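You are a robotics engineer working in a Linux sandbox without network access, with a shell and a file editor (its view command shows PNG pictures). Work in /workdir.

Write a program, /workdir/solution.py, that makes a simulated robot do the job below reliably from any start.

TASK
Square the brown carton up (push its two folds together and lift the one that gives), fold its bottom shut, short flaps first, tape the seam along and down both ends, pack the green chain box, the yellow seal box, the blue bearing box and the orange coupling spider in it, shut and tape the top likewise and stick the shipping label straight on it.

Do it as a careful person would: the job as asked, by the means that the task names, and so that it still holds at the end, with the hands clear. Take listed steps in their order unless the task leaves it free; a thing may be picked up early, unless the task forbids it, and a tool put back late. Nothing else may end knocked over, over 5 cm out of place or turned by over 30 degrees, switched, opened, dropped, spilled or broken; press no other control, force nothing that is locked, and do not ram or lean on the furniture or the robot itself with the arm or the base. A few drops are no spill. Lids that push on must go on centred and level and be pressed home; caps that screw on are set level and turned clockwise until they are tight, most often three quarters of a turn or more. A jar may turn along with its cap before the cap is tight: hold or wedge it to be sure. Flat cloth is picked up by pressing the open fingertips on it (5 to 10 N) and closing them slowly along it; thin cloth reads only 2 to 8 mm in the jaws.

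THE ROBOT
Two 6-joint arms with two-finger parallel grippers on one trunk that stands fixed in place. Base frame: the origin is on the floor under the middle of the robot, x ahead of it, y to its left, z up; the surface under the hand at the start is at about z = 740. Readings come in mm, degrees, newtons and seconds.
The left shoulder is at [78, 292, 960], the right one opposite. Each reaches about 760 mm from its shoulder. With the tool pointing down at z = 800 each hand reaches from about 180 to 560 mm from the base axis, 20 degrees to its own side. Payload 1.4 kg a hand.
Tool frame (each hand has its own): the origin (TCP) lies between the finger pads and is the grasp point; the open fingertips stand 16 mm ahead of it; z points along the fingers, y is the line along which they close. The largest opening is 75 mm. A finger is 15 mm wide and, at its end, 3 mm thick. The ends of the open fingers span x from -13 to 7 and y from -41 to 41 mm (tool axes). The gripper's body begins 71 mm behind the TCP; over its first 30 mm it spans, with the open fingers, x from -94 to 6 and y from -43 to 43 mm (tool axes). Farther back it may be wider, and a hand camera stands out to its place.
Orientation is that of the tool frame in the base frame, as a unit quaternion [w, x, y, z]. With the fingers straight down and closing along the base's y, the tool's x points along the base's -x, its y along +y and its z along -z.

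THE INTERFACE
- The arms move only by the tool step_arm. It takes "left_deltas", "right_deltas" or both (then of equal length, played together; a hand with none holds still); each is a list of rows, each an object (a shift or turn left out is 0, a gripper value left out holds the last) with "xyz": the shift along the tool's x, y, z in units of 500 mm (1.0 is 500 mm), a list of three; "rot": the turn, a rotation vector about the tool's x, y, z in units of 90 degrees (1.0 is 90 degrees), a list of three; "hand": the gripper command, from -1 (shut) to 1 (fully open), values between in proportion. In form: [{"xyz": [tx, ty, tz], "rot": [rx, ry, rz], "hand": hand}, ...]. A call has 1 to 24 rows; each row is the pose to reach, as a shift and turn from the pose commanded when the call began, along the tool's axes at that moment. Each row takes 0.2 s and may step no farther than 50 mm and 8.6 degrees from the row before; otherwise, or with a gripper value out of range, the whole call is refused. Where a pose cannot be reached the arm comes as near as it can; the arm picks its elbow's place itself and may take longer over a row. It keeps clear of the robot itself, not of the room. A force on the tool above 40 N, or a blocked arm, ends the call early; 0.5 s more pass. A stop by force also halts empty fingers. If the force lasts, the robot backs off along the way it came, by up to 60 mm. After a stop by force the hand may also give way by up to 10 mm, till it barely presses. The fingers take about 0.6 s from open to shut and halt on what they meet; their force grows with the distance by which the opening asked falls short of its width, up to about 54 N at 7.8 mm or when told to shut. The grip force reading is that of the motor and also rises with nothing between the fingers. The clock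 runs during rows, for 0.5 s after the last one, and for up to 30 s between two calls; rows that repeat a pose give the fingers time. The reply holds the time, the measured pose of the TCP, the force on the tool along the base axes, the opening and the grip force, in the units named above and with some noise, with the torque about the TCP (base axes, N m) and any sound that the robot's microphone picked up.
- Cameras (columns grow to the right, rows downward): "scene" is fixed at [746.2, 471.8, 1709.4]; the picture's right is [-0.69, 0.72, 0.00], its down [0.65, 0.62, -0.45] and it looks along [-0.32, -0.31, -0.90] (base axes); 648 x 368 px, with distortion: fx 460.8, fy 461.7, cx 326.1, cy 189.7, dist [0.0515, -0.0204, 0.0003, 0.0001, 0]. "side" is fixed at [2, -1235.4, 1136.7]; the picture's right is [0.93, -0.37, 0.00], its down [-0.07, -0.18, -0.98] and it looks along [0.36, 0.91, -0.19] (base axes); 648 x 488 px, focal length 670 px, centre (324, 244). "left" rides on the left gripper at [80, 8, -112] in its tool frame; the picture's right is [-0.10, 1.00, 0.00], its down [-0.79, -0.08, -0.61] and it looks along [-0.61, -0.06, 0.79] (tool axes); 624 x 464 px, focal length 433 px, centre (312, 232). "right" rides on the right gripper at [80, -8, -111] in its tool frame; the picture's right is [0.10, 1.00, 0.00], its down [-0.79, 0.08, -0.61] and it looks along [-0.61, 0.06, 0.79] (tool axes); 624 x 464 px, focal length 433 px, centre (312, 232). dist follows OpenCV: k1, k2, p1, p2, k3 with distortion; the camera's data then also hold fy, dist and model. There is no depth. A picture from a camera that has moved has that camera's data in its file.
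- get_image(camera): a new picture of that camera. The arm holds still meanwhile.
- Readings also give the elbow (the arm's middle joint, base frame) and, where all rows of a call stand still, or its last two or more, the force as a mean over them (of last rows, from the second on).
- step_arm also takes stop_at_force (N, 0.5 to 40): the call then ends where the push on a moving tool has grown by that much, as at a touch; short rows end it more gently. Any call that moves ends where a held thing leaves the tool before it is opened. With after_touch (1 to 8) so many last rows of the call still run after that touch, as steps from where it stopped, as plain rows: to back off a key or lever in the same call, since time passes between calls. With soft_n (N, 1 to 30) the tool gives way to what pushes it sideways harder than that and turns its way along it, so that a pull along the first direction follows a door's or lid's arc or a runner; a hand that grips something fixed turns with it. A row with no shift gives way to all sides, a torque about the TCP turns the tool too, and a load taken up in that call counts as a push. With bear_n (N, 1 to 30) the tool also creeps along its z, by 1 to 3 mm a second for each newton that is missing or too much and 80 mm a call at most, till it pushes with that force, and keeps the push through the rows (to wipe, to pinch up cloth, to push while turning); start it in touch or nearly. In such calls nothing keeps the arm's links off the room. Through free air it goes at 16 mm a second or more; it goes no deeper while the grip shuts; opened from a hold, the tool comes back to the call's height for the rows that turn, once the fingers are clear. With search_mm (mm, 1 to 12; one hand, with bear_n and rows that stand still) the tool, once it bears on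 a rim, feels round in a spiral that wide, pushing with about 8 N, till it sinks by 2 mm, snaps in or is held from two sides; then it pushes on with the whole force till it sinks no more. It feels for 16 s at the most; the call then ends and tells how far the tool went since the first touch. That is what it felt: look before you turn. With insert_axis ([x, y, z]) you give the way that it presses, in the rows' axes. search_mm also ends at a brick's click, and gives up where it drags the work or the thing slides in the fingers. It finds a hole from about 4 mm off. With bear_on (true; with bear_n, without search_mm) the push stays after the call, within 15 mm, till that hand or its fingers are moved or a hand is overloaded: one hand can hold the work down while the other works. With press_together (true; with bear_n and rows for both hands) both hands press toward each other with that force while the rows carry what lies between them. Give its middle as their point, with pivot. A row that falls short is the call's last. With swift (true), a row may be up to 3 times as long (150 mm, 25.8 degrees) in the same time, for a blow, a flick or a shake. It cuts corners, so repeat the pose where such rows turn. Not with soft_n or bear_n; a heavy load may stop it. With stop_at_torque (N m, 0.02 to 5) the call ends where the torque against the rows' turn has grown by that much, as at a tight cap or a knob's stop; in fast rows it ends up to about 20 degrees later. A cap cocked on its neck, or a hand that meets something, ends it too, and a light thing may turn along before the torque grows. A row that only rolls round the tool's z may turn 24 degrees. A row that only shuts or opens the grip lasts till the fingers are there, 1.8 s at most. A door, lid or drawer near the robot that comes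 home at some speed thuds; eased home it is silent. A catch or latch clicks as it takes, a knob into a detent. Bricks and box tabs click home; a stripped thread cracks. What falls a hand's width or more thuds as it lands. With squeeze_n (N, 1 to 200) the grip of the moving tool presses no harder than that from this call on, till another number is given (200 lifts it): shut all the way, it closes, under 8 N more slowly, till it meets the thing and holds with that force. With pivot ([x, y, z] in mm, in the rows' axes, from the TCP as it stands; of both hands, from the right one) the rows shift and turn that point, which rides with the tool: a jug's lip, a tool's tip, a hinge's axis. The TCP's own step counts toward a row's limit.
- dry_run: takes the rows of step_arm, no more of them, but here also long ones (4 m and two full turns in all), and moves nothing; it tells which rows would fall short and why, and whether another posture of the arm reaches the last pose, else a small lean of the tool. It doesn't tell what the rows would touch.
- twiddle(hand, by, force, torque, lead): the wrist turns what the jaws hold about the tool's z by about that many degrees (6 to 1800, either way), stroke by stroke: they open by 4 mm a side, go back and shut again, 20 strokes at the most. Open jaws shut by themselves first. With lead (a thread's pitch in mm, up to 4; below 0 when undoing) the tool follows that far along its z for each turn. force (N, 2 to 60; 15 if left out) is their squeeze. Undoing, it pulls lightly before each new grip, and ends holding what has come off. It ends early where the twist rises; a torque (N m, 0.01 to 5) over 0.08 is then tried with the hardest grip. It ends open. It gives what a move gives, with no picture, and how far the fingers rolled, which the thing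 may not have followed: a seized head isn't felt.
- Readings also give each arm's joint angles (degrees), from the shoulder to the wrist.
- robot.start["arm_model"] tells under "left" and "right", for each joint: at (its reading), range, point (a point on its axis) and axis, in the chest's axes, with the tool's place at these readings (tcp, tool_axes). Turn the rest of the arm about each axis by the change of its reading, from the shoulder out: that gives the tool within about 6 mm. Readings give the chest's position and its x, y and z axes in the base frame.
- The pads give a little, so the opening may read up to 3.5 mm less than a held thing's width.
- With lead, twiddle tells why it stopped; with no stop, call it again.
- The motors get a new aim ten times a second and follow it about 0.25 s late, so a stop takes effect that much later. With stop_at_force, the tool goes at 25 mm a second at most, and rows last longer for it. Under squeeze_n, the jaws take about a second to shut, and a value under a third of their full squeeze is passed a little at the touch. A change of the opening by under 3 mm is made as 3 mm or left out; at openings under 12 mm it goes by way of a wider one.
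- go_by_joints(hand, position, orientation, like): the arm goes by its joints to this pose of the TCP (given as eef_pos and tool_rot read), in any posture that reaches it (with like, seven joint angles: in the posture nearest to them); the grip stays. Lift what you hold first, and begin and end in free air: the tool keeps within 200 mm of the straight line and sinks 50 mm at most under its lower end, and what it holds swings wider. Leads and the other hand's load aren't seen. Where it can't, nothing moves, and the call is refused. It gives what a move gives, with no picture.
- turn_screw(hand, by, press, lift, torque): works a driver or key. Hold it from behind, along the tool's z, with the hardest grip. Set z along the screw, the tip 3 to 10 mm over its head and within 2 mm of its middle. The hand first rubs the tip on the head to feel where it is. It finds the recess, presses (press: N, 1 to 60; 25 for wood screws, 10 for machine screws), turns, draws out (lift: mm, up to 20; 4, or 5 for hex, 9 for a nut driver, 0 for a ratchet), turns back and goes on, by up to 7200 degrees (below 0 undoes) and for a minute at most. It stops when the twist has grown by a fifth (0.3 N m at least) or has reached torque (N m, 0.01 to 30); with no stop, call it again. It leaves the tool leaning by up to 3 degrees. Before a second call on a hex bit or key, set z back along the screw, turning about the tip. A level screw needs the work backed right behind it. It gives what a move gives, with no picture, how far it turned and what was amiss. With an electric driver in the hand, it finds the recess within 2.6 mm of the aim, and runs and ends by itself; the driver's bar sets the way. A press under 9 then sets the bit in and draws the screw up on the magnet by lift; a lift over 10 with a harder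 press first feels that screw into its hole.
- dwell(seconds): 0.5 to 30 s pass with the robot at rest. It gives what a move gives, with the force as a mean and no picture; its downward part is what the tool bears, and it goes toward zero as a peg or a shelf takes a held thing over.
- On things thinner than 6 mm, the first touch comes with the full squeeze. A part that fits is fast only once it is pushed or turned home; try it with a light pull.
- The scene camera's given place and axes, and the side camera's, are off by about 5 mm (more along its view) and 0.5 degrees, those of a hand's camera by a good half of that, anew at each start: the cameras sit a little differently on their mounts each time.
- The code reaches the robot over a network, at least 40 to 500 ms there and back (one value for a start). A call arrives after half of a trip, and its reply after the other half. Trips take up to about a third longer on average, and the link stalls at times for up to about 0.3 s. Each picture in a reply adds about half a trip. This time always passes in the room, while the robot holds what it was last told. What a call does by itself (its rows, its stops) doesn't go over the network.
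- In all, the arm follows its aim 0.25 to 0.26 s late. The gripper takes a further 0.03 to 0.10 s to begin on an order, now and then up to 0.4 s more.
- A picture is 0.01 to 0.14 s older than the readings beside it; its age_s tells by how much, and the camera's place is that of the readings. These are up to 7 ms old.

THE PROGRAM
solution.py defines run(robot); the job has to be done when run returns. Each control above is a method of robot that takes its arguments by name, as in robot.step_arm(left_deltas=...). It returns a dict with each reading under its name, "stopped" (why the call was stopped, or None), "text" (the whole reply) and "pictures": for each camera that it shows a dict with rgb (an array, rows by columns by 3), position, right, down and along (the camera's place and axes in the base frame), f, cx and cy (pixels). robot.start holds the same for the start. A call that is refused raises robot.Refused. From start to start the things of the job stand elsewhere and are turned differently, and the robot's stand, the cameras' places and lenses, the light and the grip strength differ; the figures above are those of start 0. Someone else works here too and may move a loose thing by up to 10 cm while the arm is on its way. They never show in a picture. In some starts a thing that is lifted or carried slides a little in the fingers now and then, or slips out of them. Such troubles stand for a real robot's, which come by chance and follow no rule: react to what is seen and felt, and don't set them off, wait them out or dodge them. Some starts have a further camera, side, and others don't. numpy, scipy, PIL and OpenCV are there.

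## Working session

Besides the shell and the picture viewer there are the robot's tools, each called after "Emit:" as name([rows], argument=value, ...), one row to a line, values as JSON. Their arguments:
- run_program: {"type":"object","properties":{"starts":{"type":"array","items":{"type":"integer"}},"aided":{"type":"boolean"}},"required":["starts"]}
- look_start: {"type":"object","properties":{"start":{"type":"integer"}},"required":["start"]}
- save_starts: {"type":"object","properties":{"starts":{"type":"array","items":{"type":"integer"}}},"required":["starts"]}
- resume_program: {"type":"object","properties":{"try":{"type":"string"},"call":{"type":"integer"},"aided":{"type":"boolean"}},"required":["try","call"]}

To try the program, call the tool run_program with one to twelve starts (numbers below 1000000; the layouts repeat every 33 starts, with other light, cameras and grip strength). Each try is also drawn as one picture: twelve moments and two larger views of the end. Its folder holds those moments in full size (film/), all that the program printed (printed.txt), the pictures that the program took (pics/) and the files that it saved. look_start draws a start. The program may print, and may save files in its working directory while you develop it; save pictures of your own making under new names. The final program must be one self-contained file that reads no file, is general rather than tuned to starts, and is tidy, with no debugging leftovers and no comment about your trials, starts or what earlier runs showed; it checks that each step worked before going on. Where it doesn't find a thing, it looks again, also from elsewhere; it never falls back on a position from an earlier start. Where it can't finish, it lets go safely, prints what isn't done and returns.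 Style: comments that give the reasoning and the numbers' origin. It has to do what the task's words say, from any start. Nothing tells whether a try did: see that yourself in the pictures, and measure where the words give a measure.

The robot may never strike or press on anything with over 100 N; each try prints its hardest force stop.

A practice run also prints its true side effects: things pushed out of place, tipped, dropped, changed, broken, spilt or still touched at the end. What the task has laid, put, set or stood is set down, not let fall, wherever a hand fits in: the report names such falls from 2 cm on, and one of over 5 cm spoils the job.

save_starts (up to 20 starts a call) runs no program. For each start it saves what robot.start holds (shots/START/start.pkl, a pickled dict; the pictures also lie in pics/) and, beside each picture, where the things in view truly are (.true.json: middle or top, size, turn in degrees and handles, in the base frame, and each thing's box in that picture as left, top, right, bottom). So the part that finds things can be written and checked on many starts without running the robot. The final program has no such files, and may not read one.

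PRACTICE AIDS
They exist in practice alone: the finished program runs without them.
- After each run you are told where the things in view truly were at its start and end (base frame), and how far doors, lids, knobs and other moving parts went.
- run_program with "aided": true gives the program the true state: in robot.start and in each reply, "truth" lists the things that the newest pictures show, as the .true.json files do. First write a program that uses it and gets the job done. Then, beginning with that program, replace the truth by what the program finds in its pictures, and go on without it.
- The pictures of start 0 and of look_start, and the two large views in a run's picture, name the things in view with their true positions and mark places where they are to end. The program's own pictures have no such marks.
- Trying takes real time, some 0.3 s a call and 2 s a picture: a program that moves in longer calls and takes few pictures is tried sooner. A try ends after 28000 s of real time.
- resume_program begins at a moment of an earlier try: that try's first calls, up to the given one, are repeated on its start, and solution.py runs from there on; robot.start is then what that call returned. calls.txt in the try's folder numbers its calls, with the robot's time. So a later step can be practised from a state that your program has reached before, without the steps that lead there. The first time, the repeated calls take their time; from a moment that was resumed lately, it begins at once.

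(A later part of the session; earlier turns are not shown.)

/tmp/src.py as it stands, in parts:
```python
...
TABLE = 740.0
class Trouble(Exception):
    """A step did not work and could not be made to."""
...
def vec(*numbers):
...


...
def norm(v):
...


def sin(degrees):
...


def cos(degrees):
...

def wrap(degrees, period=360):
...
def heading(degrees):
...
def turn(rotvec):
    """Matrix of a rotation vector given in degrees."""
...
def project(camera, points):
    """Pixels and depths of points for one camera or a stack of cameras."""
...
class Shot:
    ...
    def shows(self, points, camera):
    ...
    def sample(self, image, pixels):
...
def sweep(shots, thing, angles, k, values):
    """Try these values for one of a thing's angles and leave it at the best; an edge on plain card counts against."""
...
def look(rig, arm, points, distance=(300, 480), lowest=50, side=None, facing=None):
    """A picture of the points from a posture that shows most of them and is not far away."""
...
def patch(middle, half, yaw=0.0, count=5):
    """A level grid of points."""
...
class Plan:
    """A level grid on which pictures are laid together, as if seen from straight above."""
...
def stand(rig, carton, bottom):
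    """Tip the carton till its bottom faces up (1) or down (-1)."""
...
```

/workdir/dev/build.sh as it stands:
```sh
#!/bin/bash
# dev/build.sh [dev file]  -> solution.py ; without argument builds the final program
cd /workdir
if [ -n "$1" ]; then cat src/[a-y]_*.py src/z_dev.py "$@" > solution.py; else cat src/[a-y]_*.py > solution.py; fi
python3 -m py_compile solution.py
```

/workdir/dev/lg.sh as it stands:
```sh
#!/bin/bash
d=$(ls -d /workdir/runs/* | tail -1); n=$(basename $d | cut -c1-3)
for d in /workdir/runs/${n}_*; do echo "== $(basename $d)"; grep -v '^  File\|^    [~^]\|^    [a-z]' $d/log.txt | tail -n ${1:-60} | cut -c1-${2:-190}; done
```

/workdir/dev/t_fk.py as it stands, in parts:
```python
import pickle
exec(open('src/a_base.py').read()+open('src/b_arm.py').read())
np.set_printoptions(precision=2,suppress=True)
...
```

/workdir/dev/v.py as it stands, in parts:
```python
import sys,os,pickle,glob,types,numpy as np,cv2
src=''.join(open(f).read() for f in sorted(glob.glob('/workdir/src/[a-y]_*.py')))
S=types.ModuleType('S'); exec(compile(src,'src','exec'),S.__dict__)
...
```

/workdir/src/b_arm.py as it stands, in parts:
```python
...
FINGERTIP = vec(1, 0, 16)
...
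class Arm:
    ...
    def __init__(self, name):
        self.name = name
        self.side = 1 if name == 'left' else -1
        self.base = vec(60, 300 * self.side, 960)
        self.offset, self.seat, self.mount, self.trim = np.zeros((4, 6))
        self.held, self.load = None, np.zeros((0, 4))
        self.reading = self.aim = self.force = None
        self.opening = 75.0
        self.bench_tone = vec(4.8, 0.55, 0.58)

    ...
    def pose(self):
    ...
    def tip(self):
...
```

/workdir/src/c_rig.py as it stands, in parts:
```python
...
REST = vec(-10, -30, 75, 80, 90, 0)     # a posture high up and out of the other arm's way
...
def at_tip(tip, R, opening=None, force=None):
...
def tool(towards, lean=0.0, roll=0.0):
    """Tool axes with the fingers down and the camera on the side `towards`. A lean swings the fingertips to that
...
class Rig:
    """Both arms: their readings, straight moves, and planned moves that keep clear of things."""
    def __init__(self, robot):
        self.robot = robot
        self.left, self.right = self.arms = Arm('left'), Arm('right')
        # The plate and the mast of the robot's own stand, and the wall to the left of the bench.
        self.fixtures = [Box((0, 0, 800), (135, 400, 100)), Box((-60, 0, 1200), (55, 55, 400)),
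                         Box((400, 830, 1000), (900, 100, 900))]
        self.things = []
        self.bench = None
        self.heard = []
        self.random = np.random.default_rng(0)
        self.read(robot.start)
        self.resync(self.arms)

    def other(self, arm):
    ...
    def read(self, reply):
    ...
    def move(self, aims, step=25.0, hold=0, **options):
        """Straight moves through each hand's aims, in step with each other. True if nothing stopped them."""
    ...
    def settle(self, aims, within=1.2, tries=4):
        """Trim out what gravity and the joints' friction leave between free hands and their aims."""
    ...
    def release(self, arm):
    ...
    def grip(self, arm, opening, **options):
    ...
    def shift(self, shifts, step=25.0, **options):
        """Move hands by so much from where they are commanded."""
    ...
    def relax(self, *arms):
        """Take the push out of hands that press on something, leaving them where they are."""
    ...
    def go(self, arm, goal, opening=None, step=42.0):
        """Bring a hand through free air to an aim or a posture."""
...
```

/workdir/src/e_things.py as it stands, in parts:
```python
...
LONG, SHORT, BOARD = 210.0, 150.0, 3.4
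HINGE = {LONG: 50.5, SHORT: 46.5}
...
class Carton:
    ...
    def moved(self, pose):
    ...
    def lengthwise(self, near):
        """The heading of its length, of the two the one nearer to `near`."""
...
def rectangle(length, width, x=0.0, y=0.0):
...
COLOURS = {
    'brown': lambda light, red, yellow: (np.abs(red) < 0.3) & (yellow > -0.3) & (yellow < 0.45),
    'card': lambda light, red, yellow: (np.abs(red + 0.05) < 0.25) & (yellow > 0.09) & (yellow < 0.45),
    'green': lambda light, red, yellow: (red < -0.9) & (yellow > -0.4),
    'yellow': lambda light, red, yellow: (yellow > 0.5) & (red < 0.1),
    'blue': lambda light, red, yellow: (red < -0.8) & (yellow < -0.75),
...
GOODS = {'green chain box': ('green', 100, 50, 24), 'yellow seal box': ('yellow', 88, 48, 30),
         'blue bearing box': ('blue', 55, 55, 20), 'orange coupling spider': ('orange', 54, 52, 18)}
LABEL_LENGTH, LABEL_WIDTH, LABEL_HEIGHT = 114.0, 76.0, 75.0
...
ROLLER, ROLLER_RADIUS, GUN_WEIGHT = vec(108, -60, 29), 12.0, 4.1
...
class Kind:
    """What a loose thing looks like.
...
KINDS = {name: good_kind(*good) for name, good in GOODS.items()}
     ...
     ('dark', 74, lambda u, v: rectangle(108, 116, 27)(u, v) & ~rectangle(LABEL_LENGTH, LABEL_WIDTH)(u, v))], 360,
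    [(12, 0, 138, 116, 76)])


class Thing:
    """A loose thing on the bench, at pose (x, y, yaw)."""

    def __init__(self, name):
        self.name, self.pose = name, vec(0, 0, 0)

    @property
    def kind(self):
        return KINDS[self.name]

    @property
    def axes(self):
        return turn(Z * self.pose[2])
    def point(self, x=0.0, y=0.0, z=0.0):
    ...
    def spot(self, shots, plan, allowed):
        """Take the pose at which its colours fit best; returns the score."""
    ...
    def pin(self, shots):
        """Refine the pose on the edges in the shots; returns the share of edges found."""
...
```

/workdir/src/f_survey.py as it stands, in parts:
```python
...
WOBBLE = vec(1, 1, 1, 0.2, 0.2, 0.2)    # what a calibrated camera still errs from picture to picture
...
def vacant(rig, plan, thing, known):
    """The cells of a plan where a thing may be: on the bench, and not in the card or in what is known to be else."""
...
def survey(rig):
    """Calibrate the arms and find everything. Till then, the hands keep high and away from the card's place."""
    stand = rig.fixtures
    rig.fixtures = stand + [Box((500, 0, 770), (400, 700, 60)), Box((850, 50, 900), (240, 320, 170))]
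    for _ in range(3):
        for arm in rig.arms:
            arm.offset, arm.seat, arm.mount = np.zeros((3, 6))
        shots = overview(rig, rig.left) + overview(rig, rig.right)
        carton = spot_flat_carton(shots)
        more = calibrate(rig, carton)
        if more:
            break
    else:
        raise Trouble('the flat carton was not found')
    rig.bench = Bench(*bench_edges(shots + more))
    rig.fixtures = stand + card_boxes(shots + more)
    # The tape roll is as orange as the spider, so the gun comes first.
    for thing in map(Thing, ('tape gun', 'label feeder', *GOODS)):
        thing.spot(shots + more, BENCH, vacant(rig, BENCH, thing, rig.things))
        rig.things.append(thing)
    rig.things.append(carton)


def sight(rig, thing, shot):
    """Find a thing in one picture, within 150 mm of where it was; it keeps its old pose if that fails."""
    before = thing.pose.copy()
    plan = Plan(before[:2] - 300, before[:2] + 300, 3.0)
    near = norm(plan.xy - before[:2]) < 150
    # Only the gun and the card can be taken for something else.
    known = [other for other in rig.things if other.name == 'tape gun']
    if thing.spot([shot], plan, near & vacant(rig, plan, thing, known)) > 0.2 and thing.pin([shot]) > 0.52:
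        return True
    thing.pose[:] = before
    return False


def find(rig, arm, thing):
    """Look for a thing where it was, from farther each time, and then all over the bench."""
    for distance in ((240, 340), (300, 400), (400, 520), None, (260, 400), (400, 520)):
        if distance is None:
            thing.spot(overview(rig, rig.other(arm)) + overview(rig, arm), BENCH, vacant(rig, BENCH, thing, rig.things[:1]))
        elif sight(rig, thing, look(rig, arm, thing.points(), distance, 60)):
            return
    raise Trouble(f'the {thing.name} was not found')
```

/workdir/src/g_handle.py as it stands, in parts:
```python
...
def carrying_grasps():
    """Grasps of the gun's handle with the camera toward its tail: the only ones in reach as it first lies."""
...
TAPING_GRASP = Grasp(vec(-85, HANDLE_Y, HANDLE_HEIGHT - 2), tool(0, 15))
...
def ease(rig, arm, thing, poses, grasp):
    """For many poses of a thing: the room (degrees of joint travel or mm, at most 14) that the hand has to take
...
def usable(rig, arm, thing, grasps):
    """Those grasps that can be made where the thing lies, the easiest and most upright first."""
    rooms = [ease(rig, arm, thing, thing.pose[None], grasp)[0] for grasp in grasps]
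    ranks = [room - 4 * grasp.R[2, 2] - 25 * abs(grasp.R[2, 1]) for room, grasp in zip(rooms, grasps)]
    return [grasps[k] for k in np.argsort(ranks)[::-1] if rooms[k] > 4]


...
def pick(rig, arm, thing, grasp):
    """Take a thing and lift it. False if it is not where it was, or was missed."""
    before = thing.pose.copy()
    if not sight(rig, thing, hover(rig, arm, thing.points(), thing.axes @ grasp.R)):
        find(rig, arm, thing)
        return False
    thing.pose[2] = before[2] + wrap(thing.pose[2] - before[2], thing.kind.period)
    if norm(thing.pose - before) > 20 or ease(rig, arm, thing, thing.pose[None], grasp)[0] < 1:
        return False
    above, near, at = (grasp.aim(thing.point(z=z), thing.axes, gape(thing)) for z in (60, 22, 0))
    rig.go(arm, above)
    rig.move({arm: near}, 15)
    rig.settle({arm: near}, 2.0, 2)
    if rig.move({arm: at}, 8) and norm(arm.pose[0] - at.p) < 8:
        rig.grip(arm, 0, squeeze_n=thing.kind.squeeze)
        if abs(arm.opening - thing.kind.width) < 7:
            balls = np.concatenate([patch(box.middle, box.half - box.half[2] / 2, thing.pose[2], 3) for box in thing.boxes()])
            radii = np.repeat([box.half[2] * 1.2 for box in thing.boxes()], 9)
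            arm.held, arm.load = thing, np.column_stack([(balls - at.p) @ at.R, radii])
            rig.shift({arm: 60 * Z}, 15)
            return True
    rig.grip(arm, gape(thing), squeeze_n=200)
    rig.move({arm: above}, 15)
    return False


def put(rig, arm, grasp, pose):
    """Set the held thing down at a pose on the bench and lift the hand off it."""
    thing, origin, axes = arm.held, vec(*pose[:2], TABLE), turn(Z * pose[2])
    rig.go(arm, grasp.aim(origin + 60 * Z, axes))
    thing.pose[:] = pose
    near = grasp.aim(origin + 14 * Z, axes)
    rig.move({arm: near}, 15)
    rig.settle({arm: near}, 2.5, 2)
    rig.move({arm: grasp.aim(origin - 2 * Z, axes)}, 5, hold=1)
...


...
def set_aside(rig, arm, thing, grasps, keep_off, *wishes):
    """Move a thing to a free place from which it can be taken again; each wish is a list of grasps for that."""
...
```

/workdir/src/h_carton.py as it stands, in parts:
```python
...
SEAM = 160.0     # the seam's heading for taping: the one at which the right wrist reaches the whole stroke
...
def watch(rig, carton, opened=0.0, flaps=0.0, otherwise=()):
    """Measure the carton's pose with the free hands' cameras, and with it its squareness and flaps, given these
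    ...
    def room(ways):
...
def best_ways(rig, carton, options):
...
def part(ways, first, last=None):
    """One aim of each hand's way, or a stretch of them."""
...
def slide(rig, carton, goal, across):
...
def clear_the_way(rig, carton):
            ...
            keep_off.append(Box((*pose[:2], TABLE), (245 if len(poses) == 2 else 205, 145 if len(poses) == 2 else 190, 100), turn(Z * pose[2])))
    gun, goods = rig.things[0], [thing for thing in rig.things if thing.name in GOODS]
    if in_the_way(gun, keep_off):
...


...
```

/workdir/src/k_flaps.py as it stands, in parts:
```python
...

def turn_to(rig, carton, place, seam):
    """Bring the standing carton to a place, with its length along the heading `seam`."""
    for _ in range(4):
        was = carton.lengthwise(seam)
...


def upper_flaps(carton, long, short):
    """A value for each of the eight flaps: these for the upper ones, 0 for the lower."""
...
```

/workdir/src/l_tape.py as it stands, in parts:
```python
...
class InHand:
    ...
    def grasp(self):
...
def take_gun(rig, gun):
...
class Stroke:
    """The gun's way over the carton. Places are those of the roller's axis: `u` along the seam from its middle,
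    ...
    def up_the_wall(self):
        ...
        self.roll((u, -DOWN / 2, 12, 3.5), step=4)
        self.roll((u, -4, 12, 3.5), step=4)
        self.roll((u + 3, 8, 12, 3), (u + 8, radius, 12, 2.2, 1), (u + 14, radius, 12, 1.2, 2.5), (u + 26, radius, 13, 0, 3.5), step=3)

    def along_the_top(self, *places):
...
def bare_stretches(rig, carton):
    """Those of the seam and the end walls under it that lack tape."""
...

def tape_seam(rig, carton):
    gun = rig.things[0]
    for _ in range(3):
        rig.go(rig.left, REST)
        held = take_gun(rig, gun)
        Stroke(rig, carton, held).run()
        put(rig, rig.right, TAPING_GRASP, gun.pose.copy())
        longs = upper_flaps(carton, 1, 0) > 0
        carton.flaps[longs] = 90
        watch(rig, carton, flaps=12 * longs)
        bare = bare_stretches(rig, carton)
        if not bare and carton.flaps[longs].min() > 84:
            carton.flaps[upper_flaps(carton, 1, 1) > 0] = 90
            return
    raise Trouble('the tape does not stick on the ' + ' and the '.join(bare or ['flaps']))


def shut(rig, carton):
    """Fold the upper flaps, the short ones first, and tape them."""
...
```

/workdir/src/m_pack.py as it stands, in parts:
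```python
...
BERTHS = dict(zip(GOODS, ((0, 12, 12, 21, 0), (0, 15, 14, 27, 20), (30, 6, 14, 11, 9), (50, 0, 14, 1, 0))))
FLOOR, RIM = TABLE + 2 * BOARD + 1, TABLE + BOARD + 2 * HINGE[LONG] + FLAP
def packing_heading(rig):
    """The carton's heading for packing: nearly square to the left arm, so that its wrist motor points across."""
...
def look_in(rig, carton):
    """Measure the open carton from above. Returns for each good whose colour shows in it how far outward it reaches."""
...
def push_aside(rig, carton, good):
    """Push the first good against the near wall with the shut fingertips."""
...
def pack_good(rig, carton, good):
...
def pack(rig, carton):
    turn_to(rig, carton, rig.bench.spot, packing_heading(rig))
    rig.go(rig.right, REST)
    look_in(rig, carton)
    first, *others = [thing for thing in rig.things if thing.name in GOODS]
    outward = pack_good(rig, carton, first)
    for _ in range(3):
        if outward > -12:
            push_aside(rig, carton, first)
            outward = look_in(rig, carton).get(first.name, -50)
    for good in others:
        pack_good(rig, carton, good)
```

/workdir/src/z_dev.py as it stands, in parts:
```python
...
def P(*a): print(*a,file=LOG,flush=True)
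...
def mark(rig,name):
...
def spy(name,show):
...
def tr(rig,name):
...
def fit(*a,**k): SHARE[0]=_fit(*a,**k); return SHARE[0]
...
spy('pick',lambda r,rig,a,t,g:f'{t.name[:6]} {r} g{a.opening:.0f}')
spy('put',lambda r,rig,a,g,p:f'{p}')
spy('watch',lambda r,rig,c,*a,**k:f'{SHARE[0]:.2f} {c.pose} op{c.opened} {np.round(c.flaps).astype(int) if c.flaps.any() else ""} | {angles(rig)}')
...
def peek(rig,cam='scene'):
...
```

```bash
cd /workdir && cat > src/n_label.py <<'E'


# ----------------------------------------------------------------- labelling

PINCH = 14.0    # how much of the label's free end, which overhangs the feeder by 22 mm, is taken


def label_place(carton):
    """Where the label's middle goes, on a long flap as the card shows it, and the heading along which it is laid."""
    ahead = carton.lengthwise(30)
    return carton.middle + Z * (HINGE[LONG] + BOARD) + heading(ahead - 90) * 30, ahead


class Pinched:
    """The label in the right fingers. They point along it and `dip` degrees down, close on its faces, and have the
    camera on one `side`. `slip` holds how far it sits too far ahead and to the left, its turn, and its droop."""

    def __init__(self, arm, side, dip):
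        self.arm, self.level = arm, tool(-90 * side, 0, (90 - dip) * side)
        self.slip = vec(0, 0, 0, dip + 11)

    @property
    def axes(self):
        """Its axes in the tool's."""
        return self.level.T @ turn(Y * self.slip[3]) @ turn(Z * self.slip[2])

    def points(self, count=3):
        """A grid over it, in the tool's axes."""
        middle = vec(LABEL_LENGTH / 2 - PINCH + self.slip[0], self.slip[1], 0)
        return FINGERTIP + patch(middle, (LABEL_LENGTH / 2, LABEL_WIDTH / 2), 0, count) @ self.axes.T

    def blocks(self):
        p, R = self.arm.pose
        return [(p + R @ self.points().mean(0), R @ self.axes, (LABEL_LENGTH / 2, LABEL_WIDTH / 2, 0.2))]

    def peeling(self, feeder):
        """The way to the label's free end, and up with it at 55 degrees."""
        free = LABEL_LENGTH - PINCH
        path = ((-40, 25, 34), (-24, 0, 34), (0, 0, 34), (free * (1 - cos(55)), free * sin(55), 0), (60, free + 45, 0))
        return [at_tip(feeder.point(PINCH - LABEL_LENGTH / 2 + x, 0, LABEL_HEIGHT + z), feeder.axes @ self.level, opening)
                for x, z, opening in path]

    def laying(self, carton):
        """The way that sets the label's far end on the carton, swings the rest down round it, and draws the opened
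        fingers back. They stop 12 degrees short of flat, as lower down they would kink the label."""
        (middle, ahead), free = label_place(carton), LABEL_LENGTH - PINCH + self.slip[0]
        R = turn(Z * ahead) @ turn(Y * self.slip[3]) @ self.axes.T
        # Bowed as it is, the label ends up 9 mm short of where a straight one would.
        far = middle + turn(Z * ahead) @ vec(LABEL_LENGTH / 2 + 9, -self.slip[1], 0)
        path = [(self.slip[3], 0, 35, 0)] + [(angle, 0, 0, 0) for angle in np.linspace(self.slip[3], 12, 5)]
        path += [(12, 12, 0, 12), (12, 30, 4, 12), (12, 50, 20, 12)]
        return [at_tip(far - heading(ahead) * (free * cos(angle) + back) + Z * (free * sin(angle) + up), R, opening)
                for angle, back, up, opening in path]

    def measure(self, rig):
        """Look with the other hand how it hangs. False if the fingers are empty."""
        p, R = self.arm.pose
        points = p + self.points(7) @ R.T
        for _ in range(3):
            shot = look(rig, rig.other(self.arm), points, (260, 360), 55, facing=R @ self.axes[:, 2])
            shot.hiding = [part[:-len(self.arm.load)] for part in shot.hiding]
            pixels = project(shot.camera, points[shot.shows(points, shot.camera)])[0]
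            if len(pixels) > 20 and COLOURS['white'](*shot.sample(shot.hues, pixels[None])[0].T).mean() > 0.25:
                break
        else:
            return False
        planned = self.slip.copy()
        for k, span in ((1, 16), (0, 14), (2, 24), (1, 8)):
            sweep([shot], self, self.slip, k, self.slip[k] + np.arange(-span, span + 1, 2.0))
        if fit([shot], self, [(self.slip, vec(6, 6, 6, 4)), (shot.wobble, WOBBLE)], (10, 6, 4, 3), 4.0) < 0.5:
            self.slip[:] = planned
        return True


def dabbing(rig, carton, middle, ahead, places):
    """The left hand's way to press the label on, place by place. A wipe would drag the light carton along."""
    def way(R):
        tips = [middle + turn(Z * ahead) @ vec(u, v, 0) for u, v in places]
        dabs = [at_tip(tip + Z * up, R, 0, -Z * force) for tip in tips for up, force in ((13, 0), (0, 7), (0, 7), (13, 0))]
        return {rig.left: [at_tip(tips[0] + Z * 45, R, 0), *dabs, at_tip(tips[-1] + Z * 45, R, 0)]}

    return best_ways(rig, carton, [way(tool(180, -pitch, roll)) for roll in (20, 35) for pitch in (25, 35, 15)])[rig.left]


def peel(rig, carton, feeder):
    """Take the label off the feeder and hold it over the carton, which is first turned to suit the grasp."""
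    arm = rig.right
    rig.go(rig.left, REST)
    find(rig, arm, feeder)
    held = max((Pinched(arm, side, dip) for dip in (38, 46) for side in (1, -1)),
               key=lambda held: min(9, *rig.room({arm: held.peeling(feeder)}, [feeder])))
    for _ in range(3):
        was = carton.lengthwise(30)
        spin = max((0, 30, 45, 60, -30), key=lambda spin: min(15, *rig.room(
            {arm: held.laying(carton.moved(carton.pose + (0, 0, spin)))}, [carton])))
        if spin == 0:
            break
        slide(rig, carton, vec(*rig.bench.spot[:2], carton.pose[2] + spin), was + 90)
        rig.go(rig.left, REST)
        find(rig, arm, feeder)
    way = held.peeling(feeder)
    rig.go(arm, way[0])
    for aim, step in ((way[1], 10), (way[2], 6)):
        rig.move({arm: aim}, step)
        rig.settle({arm: aim}, 1.5, 2)
    rig.grip(arm, 0, squeeze_n=20)
    rig.move({arm: way[3:]}, 6)
    arm.load = np.column_stack([held.points(), np.full(9, 12)])
    rig.go(arm, held.laying(carton)[0])
    rig.settle({arm: held.laying(carton)[0]})
    return held


def lay(rig, carton, held):
    """Lay the label down. The left hand holds its far end while the right one lets go."""
    left, right = rig.arms
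    way, dabs = held.laying(carton), dabbing(rig, carton, *label_place(carton), [(40, 0)])
    rig.move({right: way[0]}, 10)
    rig.settle({right: way[0]})
    rig.move({right: way[1:6]}, 6, hold=1)
    rig.release(right)
    rig.go(left, dabs[0])
    rig.move({left: dabs[1]}, 12)
    rig.settle({left: dabs[1]}, 2.0, 2)
    rig.move({left: dabs[2]}, 6, hold=2)
    rig.grip(right, 12, squeeze_n=200)
    rig.move({right: way[6:]}, 5, hold=1)
    rig.go(right, REST)
    rig.move({left: dabs[4:]}, 10)


def press_on(rig, carton, middle, ahead, places):
    dabs = dabbing(rig, carton, middle, ahead, places)
    rig.go(rig.left, dabs[0])
    rig.move({rig.left: dabs[1]}, 12)
    rig.settle({rig.left: dabs[1]}, 2.0, 2)
    rig.move({rig.left: dabs[2:]}, 7)


def stuck_label(rig, carton):
    """The label as it is seen on the carton, or None."""
    (middle, ahead), label = label_place(carton), Thing('label')
    plan = Plan(middle[:2] - 180, middle[:2] + 180, 3.0)
    for _ in range(3):
        label.pose[:] = *middle[:2], ahead
        shot = look(rig, rig.left, patch(middle, (90, 60), ahead), (240, 340), 55)
        fit([shot], carton, [(shot.wobble, 3 * WOBBLE)], (10, 6, 4))
        if label.spot([shot], plan, norm(plan.xy - middle[:2]) < 60) > 0.3 and label.pin([shot]) > 0.52:
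            return label
    return None


def stick_label(rig, carton):
    for _ in range(3):
        held = peel(rig, carton, rig.feeder)
        if held.measure(rig):
            break
        rig.release(rig.right)
    else:
        raise Trouble('the label does not come off the feeder')
    lay(rig, carton, held)
    middle, ahead = label_place(carton)
    press_on(rig, carton, middle, ahead, [(u, 0) for u in (42, 53, *range(31, -58, -11))])
    label = stuck_label(rig, carton)
    if label is None:
        raise Trouble('the label is not seen on the carton')
    press_on(rig, carton, vec(*label.pose[:2], middle[2]), label.pose[2],
             [(u * side, 24 * side) for side in (1, -1) for u in range(-50, 51, 20)])
    skew = abs(wrap(label.pose[2] - ahead, 180))
    if skew > 8:
        rig.doubts.append(f'the label is {skew:.0f} degrees askew')
E
cat > src/o_job.py <<'E'


# ------------------------------------------------------------------- the job

def put_gun_back(rig, carton):
    """Return the gun to where it first lay, or as near to it as the carton leaves room."""
    arm, gun = rig.right, rig.gun
    rig.go(rig.left, REST)
    grasps = [*carrying_grasps(), TAPING_GRASP]
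    homes = gun.home + vec(*((x, y, 0) for y in (0, -15, -30) for x in (0, -15, 15)))
    rooms = np.array([np.minimum(ease(rig, arm, gun, homes, grasp), 6) for grasp in grasps])
    best = rooms.max(0).argmax()
    grasps = [grasp for grasp, room in zip(grasps, rooms[:, best]) if room > rooms.max() - 4]
    for _ in range(6):
        find(rig, arm, gun)
        if norm(gun.pose[:2] - gun.home[:2]) < 40 and abs(wrap(gun.pose[2] - gun.home[2])) < 15:
            return
        both = usable(rig, arm, gun, grasps)
        if not both:
            set_aside(rig, arm, gun, [TAPING_GRASP, *carrying_grasps()], [], grasps)
        elif pick(rig, arm, gun, both[0]):
            put(rig, arm, homes[best])
    raise Trouble('the tape gun could not be put back')


def closing(end):
    return [(f'turn the carton for its {end} short flaps', lambda rig, carton: turn_to(rig, carton, 90)),
            (f'fold the {end} short flaps', fold_short_flaps),
            (f'turn the carton for its {end} long flaps', lambda rig, carton: turn_to(rig, carton, SEAM)),
            (f'fold the {end} long flaps', fold_long_flaps),
            (f'tape the {end} seam', tape_seam)]


JOB = [('clear the work spot', clear_the_way),
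       ('slide the flat carton to it', slide_flat),
       ('square the carton up', square_up),
       ('stand it bottom up', lambda rig, carton: stand(rig, carton, 1)),
       *closing('bottom'),
       ('stand it on its bottom', lambda rig, carton: stand(rig, carton, -1)),
       ('pack the goods', pack),
       *closing('top'),
       ('stick the label on', stick_label),
       ('put the tape gun back', put_gun_back)]


def withdraw(rig):
    """Lift both hands off the work, set down what they carry where it was taken, and bring them to rest."""
    rig.relax(*rig.arms)
    for arm in rig.arms:
        try:
            rig.shift({arm: Z * np.clip(RIM + 40 - arm.tip[2], 0, 160)}, 12)
            if arm.held:
                put(rig, arm, arm.held.pose.copy())
        except Trouble as trouble:
            print(f'While letting go: {trouble}.')
    for arm in rig.arms:
        try:
            rig.go(arm, REST)
        except Trouble as trouble:
            print(f'While letting go: {trouble}.')


def attempt(rig, step):
    """Do a step. Each one starts from what is seen, so after trouble it can be begun anew."""
    for tries_left in (2, 1, 0):
        try:
            if tries_left < 2:
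                withdraw(rig)
                watch(rig, rig.carton, opened=3, flaps=upper_flaps(rig.carton, 12, 12) * (rig.carton.axes[2, 2] ** 2 > 0.5))
            return step(rig, rig.carton)
        except Trouble as trouble:
            if not tries_left:
                raise
            print(f'Trying again: {trouble}.')


def run(robot):
    rig, to_do = Rig(robot), list(JOB)
    try:
        survey(rig)
        while to_do:
            attempt(rig, to_do[0][1])
            to_do.pop(0)
    except (Trouble, robot.Refused) as trouble:
        print(f'Stopped: {trouble}. Not done: ' + '; '.join(name for name, _ in to_do) + '.')
    withdraw(rig)
    for doubt in rig.doubts:
        print(f'Not confirmed: {doubt}.')
E
python3 - <<'E'
import re
def sub(f,a,b,n=1):
    s=open('/workdir/src/'+f).read(); assert s.count(a)>=1,(f,a); s=s.replace(a,b) if n==0 else s.replace(a,b,n); open('/workdir/src/'+f,'w').write(s)
sub('c_rig.py',"""        self.things = []
        self.bench = None
        self.heard = []
""","""        self.bench = self.carton = self.gun = self.feeder = None
        self.things, self.heard, self.doubts = [], [], []
""")
sub('b_arm.py',"self.held, self.load = None, np.zeros((0, 4))","self.held, self.grasp, self.load = None, None, np.zeros((0, 4))")
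sub('f_survey.py',"    rig.things.append(carton)\n","    rig.things.append(carton)\n    rig.gun, rig.feeder, *_, rig.carton = rig.things\n")
sub('f_survey.py',"""    known = [other for other in rig.things if other.name == 'tape gun']
    if thing.spot([shot], plan, near & vacant(rig, plan, thing, known))""","""    if thing.spot([shot], plan, near & vacant(rig, plan, thing, [rig.gun]))""")
sub('f_survey.py',"thing, rig.things[:1]))","thing, [rig.gun]))")
sub('e_things.py',"""    [(12, 0, 138, 116, 76)])
""","""    [(12, 0, 138, 116, 76)])
LID = 2 * HINGE[LONG] + BOARD
KINDS['label'] = Kind([(0, 0, 0, LABEL_LENGTH, LABEL_WIDTH, LID, LID + 0.4)],
                      [('white', LID, rectangle(LABEL_LENGTH, LABEL_WIDTH))], 180, [(0, 0, LABEL_LENGTH, LABEL_WIDTH, LID)])
""")
sub('e_things.py','''    """A loose thing on the bench, at pose (x, y, yaw)."""

    def __init__(self, name):
        self.name, self.pose = name, vec(0, 0, 0)''','''    """A loose thing on the bench, at pose (x, y, yaw); `home` is the pose from which it was first taken."""

    def __init__(self, name):
        self.name, self.pose, self.home = name, vec(0, 0, 0), None''')
sub('g_handle.py',"""            arm.held, arm.load = thing, np.column_stack([(balls - at.p) @ at.R, radii])
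""","""            arm.held, arm.grasp, arm.load = thing, grasp, np.column_stack([(balls - at.p) @ at.R, radii])
            thing.home = thing.pose.copy() if thing.home is None else thing.home
""")
sub('g_handle.py',"def put(rig, arm, grasp, pose):","def put(rig, arm, pose):")
sub('g_handle.py',"thing, origin, axes = arm.held, vec(*pose[:2], TABLE), turn(Z * pose[2])","thing, grasp, origin, axes = arm.held, arm.grasp, vec(*pose[:2], TABLE), turn(Z * pose[2])")
sub('g_handle.py',"put(rig, arm, grasp, pose)","put(rig, arm, pose)")
sub('g_handle.py',"if rooms[k] > 4]","if rooms[k] > 1]")
sub('g_handle.py',"grasp)[0] < 1:","grasp)[0] < 0:")
sub('h_carton.py',"gun, goods = rig.things[0], [","gun, goods = rig.gun, [")
sub('k_flaps.py','''def turn_to(rig, carton, place, seam):
    """Bring the standing carton to a place, with its length along the heading `seam`."""
''','''def turn_to(rig, carton, seam):
    """Bring the standing carton to the work spot, with its length along the heading `seam`."""
    place = rig.bench.spot
''')
sub('m_pack.py',"turn_to(rig, carton, rig.bench.spot, packing_heading(rig))","turn_to(rig, carton, packing_heading(rig))")
sub('m_pack.py',"""    first, *others = [thing for thing in rig.things if thing.name in GOODS]
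    outward = pack_good(rig, carton, first)
    for _ in range(3):
        if outward > -12:
            push_aside(rig, carton, first)
            outward = look_in(rig, carton).get(first.name, -50)
    for good in others:
        pack_good(rig, carton, good)
""","""    for good in [thing for thing in rig.things if thing.name in GOODS]:
        outward = pack_good(rig, carton, good)
        for _ in range(3):
            if good.name == next(iter(BERTHS)) and outward > -12:
                push_aside(rig, carton, good)
                outward = look_in(rig, carton).get(good.name, -50)
""")
s=open('/workdir/src/l_tape.py').read(); s=s[:s.index('def tape_seam')]+'''def tape_seam(rig, carton):
    gun, longs = rig.gun, upper_flaps(carton, 1, 0) > 0
    for _ in range(3):
        rig.go(rig.left, REST)
        held = take_gun(rig, gun)
        Stroke(rig, carton, held).run()
        put(rig, rig.right, gun.pose.copy())
        carton.flaps[longs] = 90
        watch(rig, carton, flaps=12 * longs)
        shut = carton.flaps[longs].min() > 84
        bare = bare_stretches(rig, carton) if shut else ['seam']
        if not bare:
            break
    if not shut:
        raise Trouble('the tape does not hold the flaps')
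    carton.flaps[upper_flaps(carton, 1, 1) > 0] = 90
    rig.doubts += [f'tape on the {stretch} at the {"bottom" if carton.axes[2, 2] > 0 else "top"}' for stretch in bare]
'''
open('/workdir/src/l_tape.py','w').write(s)
sub('l_tape.py','''        self.roll((u, -4, 12, 3.5), step=4)
        self.roll((u + 3, 8, 12, 3), (u + 8, radius, 12, 2.2, 1), (u + 14, radius, 12, 1.2, 2.5), (u + 26, radius, 13, 0, 3.5), step=3)
''','''        # The roller would leap over the edge and leave a gap, so it is lifted over it and set down just behind it.
        edge = u + radius + np.clip(self.roll((u, -4, 12, 3.5), step=4) / 2, -6, 6)
        self.roll((u, 4, 12, 1.5), (u - 4, radius + 6, 12), (edge + 8, radius + 8, 12), step=4)
        for _ in range(4):
            self.top -= Z * self.roll((edge + 8, radius, 12, 0, 3.5), step=3) / 2
            if (self.held.point(ROLLER) - self.top) @ self.along < edge + 11:
                break
''')
sub('z_dev.py',"lambda r,rig,a,g,p:","lambda r,rig,a,p:")
E
cat > dev/all.py <<'E'
spy('roomiest',lambda r,*a:round(r[1])) if 0 else 0
spy('look_in',lambda r,*a:{k[:4]:round(v) for k,v in r.items()})
spy('draw_near',lambda r,rig,a,t:t.name)
spy('push_folds',lambda r,rig,c,t:f'tilt {t} {r}')
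spy('stuck_label',lambda r,rig,c:f'{SHARE[0]:.2f} {r and r.pose} {label_place(c)} {tr(rig,"label feeder")}')
_pm=Pinched.measure
def pm(s,rig):
    r=_pm(s,rig); P('   pinched',rig.robot.n,r,'%.2f'%SHARE[0],s.slip,tr(rig,'label feeder')); return r
Pinched.measure=pm
_run=Stroke.run
def srun(s):
    rig=s.rig; f=s.roll; L=[]
    def roll(*a,**k):
        n=len(rig.heard); e=f(*a,**k); r=s.held.point(ROLLER)-s.carton.middle-Z*(HINGE[LONG]+BOARD); h=' '.join(rig.heard[n:])
        L.append('%d/%d/%d'%(r@s.along,r@heading(s.seam-90),r[2])+'*'*h.count('rip')+'S'*h.count('snap')); return e
    s.roll=roll
    try: _run(s)
    finally: P('   stroke',rig.robot.n,*L[3:14]); P('         ',*L[14:])
Stroke.run=srun
print=lambda *a,_p=print,**k: _p(*a,**k) if 'file' in k else (_p(*a),P('PRINT',*a))
def main(rig):
    if not FROM: survey(rig); rig.k=0; P(vars(rig.bench),rig.carton.pose); mark(rig,'k0')
    if rig.carton is None: rig.gun,rig.feeder,*_,rig.carton=rig.things
    while rig.k<(UNTIL or len(JOB)):
        P('##',rig.k,JOB[rig.k][0]); attempt(rig,JOB[rig.k][1]); rig.k+=1; mark(rig,f'k{rig.k}')
    withdraw(rig); P('DONE',rig.doubts,peek(rig))
E
cat > dev/s10.py <<'E'
FROM='053_start17/crash'
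_main=main
def main(rig):
    rig.carton=None; rig.doubts=[]; rig.k=16; rig.things[-1].flaps[:]=90
    for t in rig.things: t.home=None
    rig.things[0].home=vec(522,-230,-2)
    _main(rig)
E
dev/build.sh dev/all.py dev/s10.py; python3 - <<'E'
import sys; sys.path.insert(0,'/workdir/dev')
from v import *
for k,j in enumerate(S.JOB): print(k,j[0],end='; ')
E
```

```text
0 clear the work spot; 1 slide the flat carton to it; 2 square the carton up; 3 stand it bottom up; 4 turn the carton for its bottom short flaps; 5 fold the bottom short flaps; 6 turn the carton for its bottom long flaps; 7 fold the bottom long flaps; 8 tape the bottom seam; 9 stand it on its bottom; 10 pack the goods; 11 turn the carton for its top short flaps; 12 fold the top short flaps; 13 turn the carton for its top long flaps; 14 fold the top long flaps; 15 tape the top seam; 16 stick the label on; 17 put the tape gun back; 
```

```bash
cd /workdir && ls src && sed -i "s#053_start17/crash#053_start17/long#; s/rig.k=16; rig.things\[-1\].flaps\[:\]=90/rig.k=15/" dev/s10.py && cat dev/s10.py && dev/build.sh dev/all.py dev/s10.py && grep MARK runs/053_start17/log.txt
```

```text
a_base.py
b_arm.py
c_rig.py
d_eyes.py
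e_things.py
f_survey.py
g_handle.py
h_carton.py
i_square.py
j_tip.py
k_flaps.py
l_tape.py
m_pack.py
n_label.py
o_job.py
z_dev.py
FROM='053_start17/long'
_main=main
def main(rig):
    rig.carton=None; rig.doubts=[]; rig.k=15
    for t in rig.things: t.home=None
    rig.things[0].home=vec(522,-230,-2)
    _main(rig)
MARK short 592 t=1045 real=276
MARK long 648 t=1133 real=385
MARK crash 718 t=1278 real=606
```

Emit:
resume_program(try="053_start17", call=648, aided=true)

```text
start 17: the program ran to its end; ended at 1265 s after 63 calls; force stops 0; side effects: none; picture: runs/057_start17/film.png
truly, at the start (base frame, mm): brown carton middle [461.0, 97.0, 742.0], turned -66.0 degrees; green chain box middle [470.0, 394.0, 752.0], turned 174.0 degrees; brown carton inside top [421.0, 79.0, 818.0], turned -66.0 degrees; yellow seal box middle [598.0, 308.0, 755.0], turned -13.0 degrees; blue bearing box middle [627.0, 459.0, 750.0], turned -10.0 degrees; orange coupling spider middle [653.0, 94.0, 749.0], turned -169.0 degrees; shipping label middle [478.0, -413.0, 815.0], turned -58.0 degrees; brown carton back bottom flap middle [442.0, -76.0, 751.0], turned to 0.0 degrees (shut 90.0, open 0.0); brown carton front bottom flap middle [380.0, 61.0, 742.0], turned to 0.0 degrees (shut 90.0, open 0.0); brown carton left bottom flap middle [371.0, 90.0, 748.0], turned to 0.0 degrees (shut 90.0, open 0.0); brown carton right bottom flap middle [458.0, -102.0, 744.0], turned to -0.0 degrees (shut 90.0, open 0.0); brown carton back wall middle [523.0, -39.0, 751.0], turned to 178.0 degrees (shut 90.0, open 0.0); brown carton left wall middle [449.0, 125.0, 748.0], turned to 2.0 degrees (shut 90.0, open 0.0); red tape gun middle [506.0, -234.0, 769.0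], turned -2.0 degrees; brown carton back top flap middle [604.0, -2.0, 751.0], turned to 0.0 degrees (shut 90.0, open 0.0); brown carton left top flap middle [526.0, 160.0, 748.0], turned to 0.0 degrees (shut 90.0, open 0.0)
truly, at the end (base frame, mm): brown carton middle [482.0, 94.0, 792.0], turned -23.0 degrees; green chain box middle [421.0, -11.0, 759.0], turned -26.0 degrees; orange coupling spider middle [462.0, 37.0, 804.0], turned 40.0 degrees; shipping label middle [478.0, -413.0, 815.0], turned -58.0 degrees; brown carton back top flap middle [438.0, -22.0, 868.0], turned to 50.1 degrees (shut 90.0, open 0.0); brown carton left top flap middle [391.0, 50.0, 838.0], turned to 91.5 degrees (shut 90.0, open 0.0); brown carton back wall middle [426.0, -49.0, 792.0], turned to 91.6 degrees (shut 90.0, open 0.0); brown carton front top flap middle [471.0, 68.0, 868.0], turned to 49.5 degrees (shut 90.0, open 0.0); brown carton right top flap middle [517.0, -5.0, 838.0], turned to 91.9 degrees (shut 90.0, open 0.0); brown carton left wall middle [355.0, 64.0, 792.0], turned to 88.4 degrees (shut 90.0, open 0.0); brown carton right wall middle [553.0, -19.0, 792.0], turned to 88.4 degrees (shut 90.0, open 0.0); brown carton right bottom flap middle [517.0, -5.0, 745.0], turned to 89.7 degrees (shut 90.0, open 0.0); label feeder middle [500.0, -399.0, 777.0], turned -58.0 degrees
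truly, parts that move: brown carton back bottom flap turns from 90 (shut) to 0 (open) degrees: 0 at the start, 0 to 90.2 on the way, 90 at the end; brown carton front bottom flap turns from 90 (shut) to 0 (open) degrees: 0 at the start, 0 to 90.2 on the way, 90 at the end; brown carton left bottom flap turns from 90 (shut) to 0 (open) degrees: 0 at the start, 0 to 89.9 on the way, 89.7 at the end; brown carton right bottom flap turns from 90 (shut) to 0 (open) degrees: -0 at the start, -0 to 89.9 on the way, 89.7 at the end; brown carton back wall turns from 90 (shut) to 0 (open) degrees: 178 at the start, 91.6 to 178 on the way, 91.6 at the end; brown carton left wall turns from 90 (shut) to 0 (open) degrees: 2 at the start, 2 to 88.4 on the way, 88.4 at the end; brown carton back top flap turns from 90 (shut) to 0 (open) degrees: 0 at the start, -0.7 to 90.4 on the way, 50.1 at the end; brown carton left top flap turns from 90 (shut) to 0 (open) degrees: 0 at the start, 0 to 169.9 on the way, 91.5 at the end
Trying again: the tape gun slipped out of the fingers.
Trying again: the tape gun was not found.
```

```bash
cd /workdir && dev/lg.sh 50 220
```

```text
== 057_start17
## 15 tape the top seam
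   sight 651 tape g True 0.72 [ 631.8 -437.8  -70.7] ([629, -401, 769], -70.0)
   pick 658 tape g True g22
 ! 659 main/main/attempt/tape_seam/srun/go stopped in row 15 (right hand): the held thing left the tool; the comm {'heard': 'thud', 'stopped in row 15 (right hand)': 'the held thing left the tool; the commanded pose is n
   stroke 659
         
PRINT Trying again: the tape gun slipped out of the fingers.
   watch 668 0.88 [443.   15.4 156.5] op[88.4] [90 90 90 90 50 92 49 89] | bbf=90 btf=50 fbf=90 ftf=50 lbf=90 ltf=92 lw=88 rbf=90 rtf=92
   sight 671 tape g False 0.88 [ 631.8 -437.8  -70.7] ([887, -616, 767], -143.0)
   sight 673 tape g False 0.88 [ 631.8 -437.8  -70.7] ([887, -616, 767], -143.0)
   sight 675 tape g False 0.88 [ 631.8 -437.8  -70.7] ([887, -616, 767], -143.0)
   sight 677 tape g False 0.88 [ 631.8 -437.8  -70.7] ([887, -616, 767], -143.0)
   sight 698 tape g False 0.88 [ 865.  -555.    61.3] ([887, -616, 767], -143.0)
   sight 700 tape g False 0.88 [ 865.  -555.    61.3] ([887, -616, 767], -143.0)
PRINT Trying again: the tape gun was not found.
   watch 709 0.81 [440.9  18.8 156.4] op[88.6] [90 90 90 90 72 94 50 90] | bbf=90 btf=50 fbf=90 ftf=50 lbf=90 ltf=92 lw=88 rbf=90 rtf=92
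, line 2453, in main
    P('##',rig.k,JOB[rig.k][0]); attempt(rig,JOB[rig.k][1]); rig.k+=1; mark(rig,f'k{rig.k}')
                                 ~~~~~~~^^^^^^^^^^^^^^^^^^^
<run_path>.Trouble: the tape gun could not be moved aside

MARK crash 711 t=1265 real=249
```

```bash
cd /workdir && sed -n 1,14p runs/057_start17/trace.txt | cut -c1-210; echo; grep -n "^65[5-9]\|^66[0-1]" runs/053_start17/trace.txt | cut -c1-170; cat runs/057_start17/printed.txt | tail -5; grep -n "^ *659\|^ *658" runs/057_start17/calls.txt | cut -c1-300
```

```text
649 1138 main/main/attempt/tape_seam/go L[ 257  339 1239] F[1 0 0] g74 R[ 278  -65 1036] F[0 1 1] g75  
650 1141 main/main/attempt/tape_seam/take_gun/pick/hover/look/go L[ 257  339 1239] F[1 0 0] g74 R[ 544 -415 1016] F[-1  0  0] g75  
652 1148 main/main/attempt/tape_seam/take_gun/pick/go L[ 257  339 1239] F[ 1  0 -1] g74 R[ 561 -403  901] F[-4  1 -1] g49  
653 1151 main/main/attempt/tape_seam/take_gun/pick/go L[ 257  339 1239] F[ 0 -1  0] g74 R[ 595 -360  834] F[-3  0  0] g49  
654 1152 main/main/attempt/tape_seam/take_gun/pick/move L[ 257  339 1239] F[ 0  0 -1] g74 R[ 594 -359  796] F[-1  0  2] g49  
655 1153 main/main/attempt/tape_seam/take_gun/pick/settle/move L[ 257  339 1239] F[ 0 -1  0] g74 R[ 594 -359  793] F[0 1 0] g49  
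656 1154 main/main/attempt/tape_seam/take_gun/pick/move L[ 257  339 1239] F[ 0 -1  0] g74 R[ 598 -358  776] F[0 2 3] g49  
657 1156 main/main/attempt/tape_seam/take_gun/pick/grip L[ 257  339 1239] F[ 0 -1  0] g74 R[ 597 -359  775] F[-4  1  4] g22  
658 1157 main/main/attempt/tape_seam/take_gun/pick/shift L[ 257  339 1239] F[ 0 -1 -1] g74 R[ 588 -354  820] F[ 1  0 -6] g22  
659 1161 main/main/attempt/tape_seam/srun/go L[ 257  339 1239] F[0 0 0] g74 R[ 672 -453 1153] F[-1  1 -2] g0 stopped in row 15 (right hand): the held thing left the tool; the commanded pose is now the measured 
660 1162 main/main/attempt/withdraw/relax L[ 257  339 1239] F[ 1 -1  0] g74 R[ 672 -453 1153] F[-1  0 -1] g0  
661 1162 main/main/attempt/withdraw/shift L[ 257  339 1239] F[-1 -1  1] g74 R[ 672 -453 1153] F[0 0 0] g0  
662 1163 main/main/attempt/withdraw/shift L[ 257  339 1239] F[1 0 0] g74 R[ 672 -453 1153] F[ 1  0 -1] g0  
663 1164 main/main/attempt/withdraw/go L[ 257  338 1240] F[0 0 1] g74 R[ 672 -453 1153] F[ 1  1 -1] g0  

88:655 1153 main/tape_seam/take_gun/pick/settle/move L[ 258  339 1240] F[ 0  0 -2] g74 R[ 594 -361  794] F[ 0 -1  1] g49  
89:656 1154 main/tape_seam/take_gun/pick/move L[ 258  339 1240] F[-1  0 -1] g74 R[ 599 -359  776] F[2 3 5] g49  
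90:657 1156 main/tape_seam/take_gun/pick/grip L[ 258  339 1240] F[ 0 -2 -2] g74 R[ 597 -360  774] F[-2  0  4] g22  
91:658 1157 main/tape_seam/take_gun/pick/shift L[ 258  339 1240] F[ 1 -1 -2] g74 R[ 588 -356  820] F[ 0 -1 -6] g22  
92:659 1163 main/tape_seam/go L[ 258  339 1240] F[ 0  0 -2] g74 R[ 617 -100 1100] F[ 1  0 -4] g22  
93:660 1164 main/tape_seam/go L[ 258  339 1240] F[ 0 -1 -1] g74 R[ 583  -36 1117] F[ 4  1 -2] g22  
94:661 1166 main/tape_seam/roll/roll/move L[ 258  339 1240] F[ 1  0 -1] g74 R[ 570  -31 1094] F[ 3  1 -3] g22  
Trying again: the tape gun slipped out of the fingers.
Trying again: the tape gun was not found.
658:658 1157.1 s step_arm
659:659 1161.0 s step_arm
```

View /workdir/runs/057_start17/film.png

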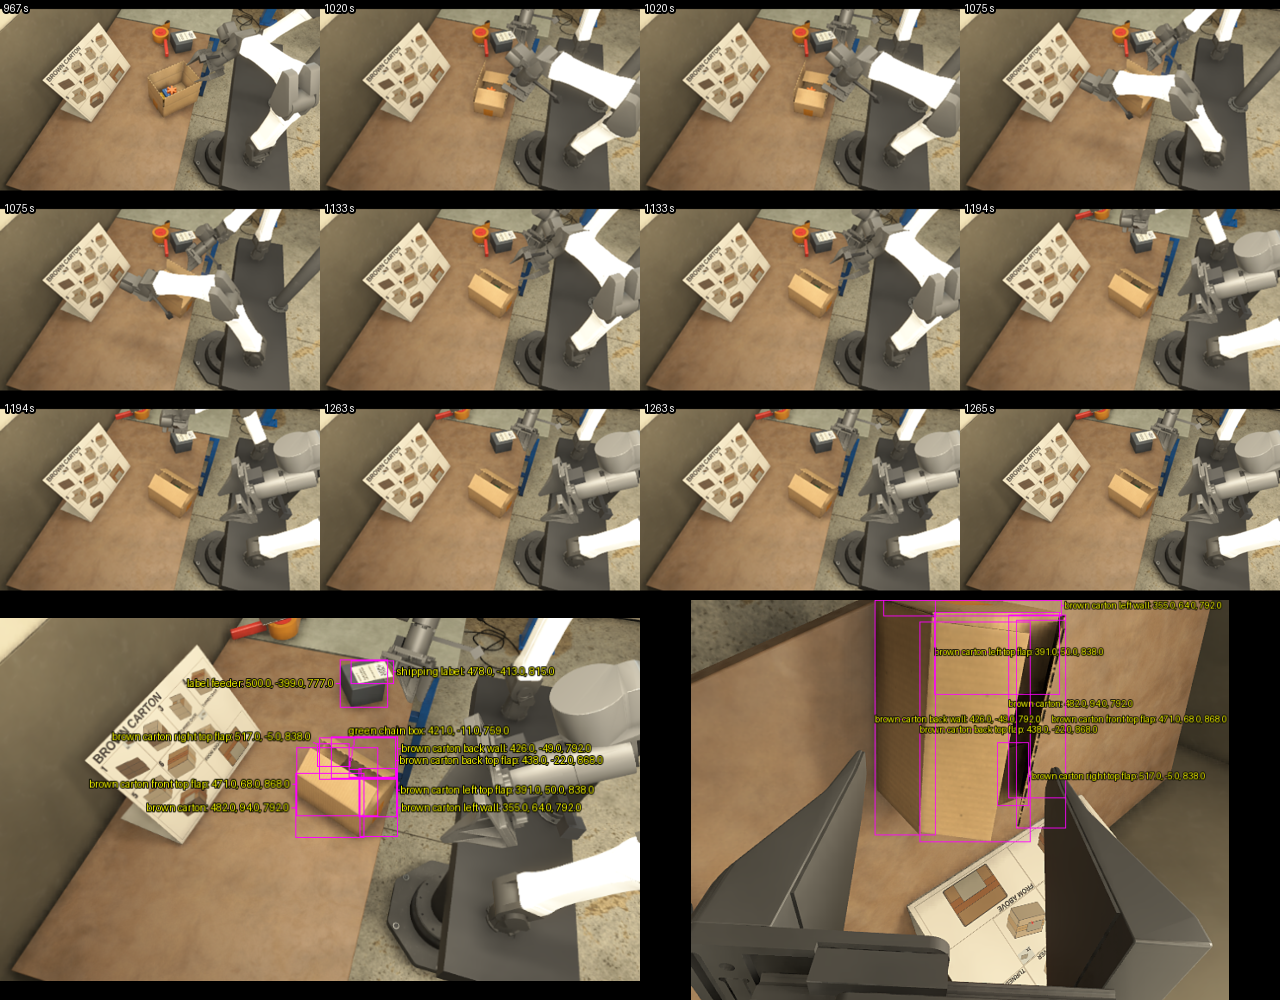

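```bash
cd /workdir
cat > dev/s11.py <<'E'
FROM='053_start17/long'
def main(rig):
    rig.doubts=[]; rig.gun,rig.feeder,*_,rig.carton=rig.things; carton=rig.carton; arm=rig.right
    for t in rig.things: t.home=None
    rig.go(rig.left,REST); held=take_gun(rig,rig.gun); s=Stroke(rig,carton,held)
    _route=Rig.route
    def route(r,a,g,o,*k):
        c=_route(r,a,g,o,*k); P('route',a.q,*c); return c
    Rig.route=route
    _play=Rig.play
    def play(r,poses,step=25,hold=0,**o):
        way=poses[arm]
        for k in range(0,len(way),3):
            _play(r,{arm:way[k:k+3]},16); peek(rig,'side' if 'side' in rig.robot.start['pictures'] else 'scene'); p,R=arm.pose; ax=R@held.grasp.R.T; t=rig.robot.fresh.get('red tape gun')
            P(k,rig.robot.n,p.round(),'gx',ax[:,0].round(1),'gy',ax[:,1].round(1),'g',arm.opening,arm.force,t and (t['centre']-held.point(vec(-30.5,-9.5,29))).round())
        return True
    Rig.play=play
    rig.go(arm,s.aim(-s.END-40,50,12))
E
dev/build.sh dev/s11.py
```

```text
(no output)
```

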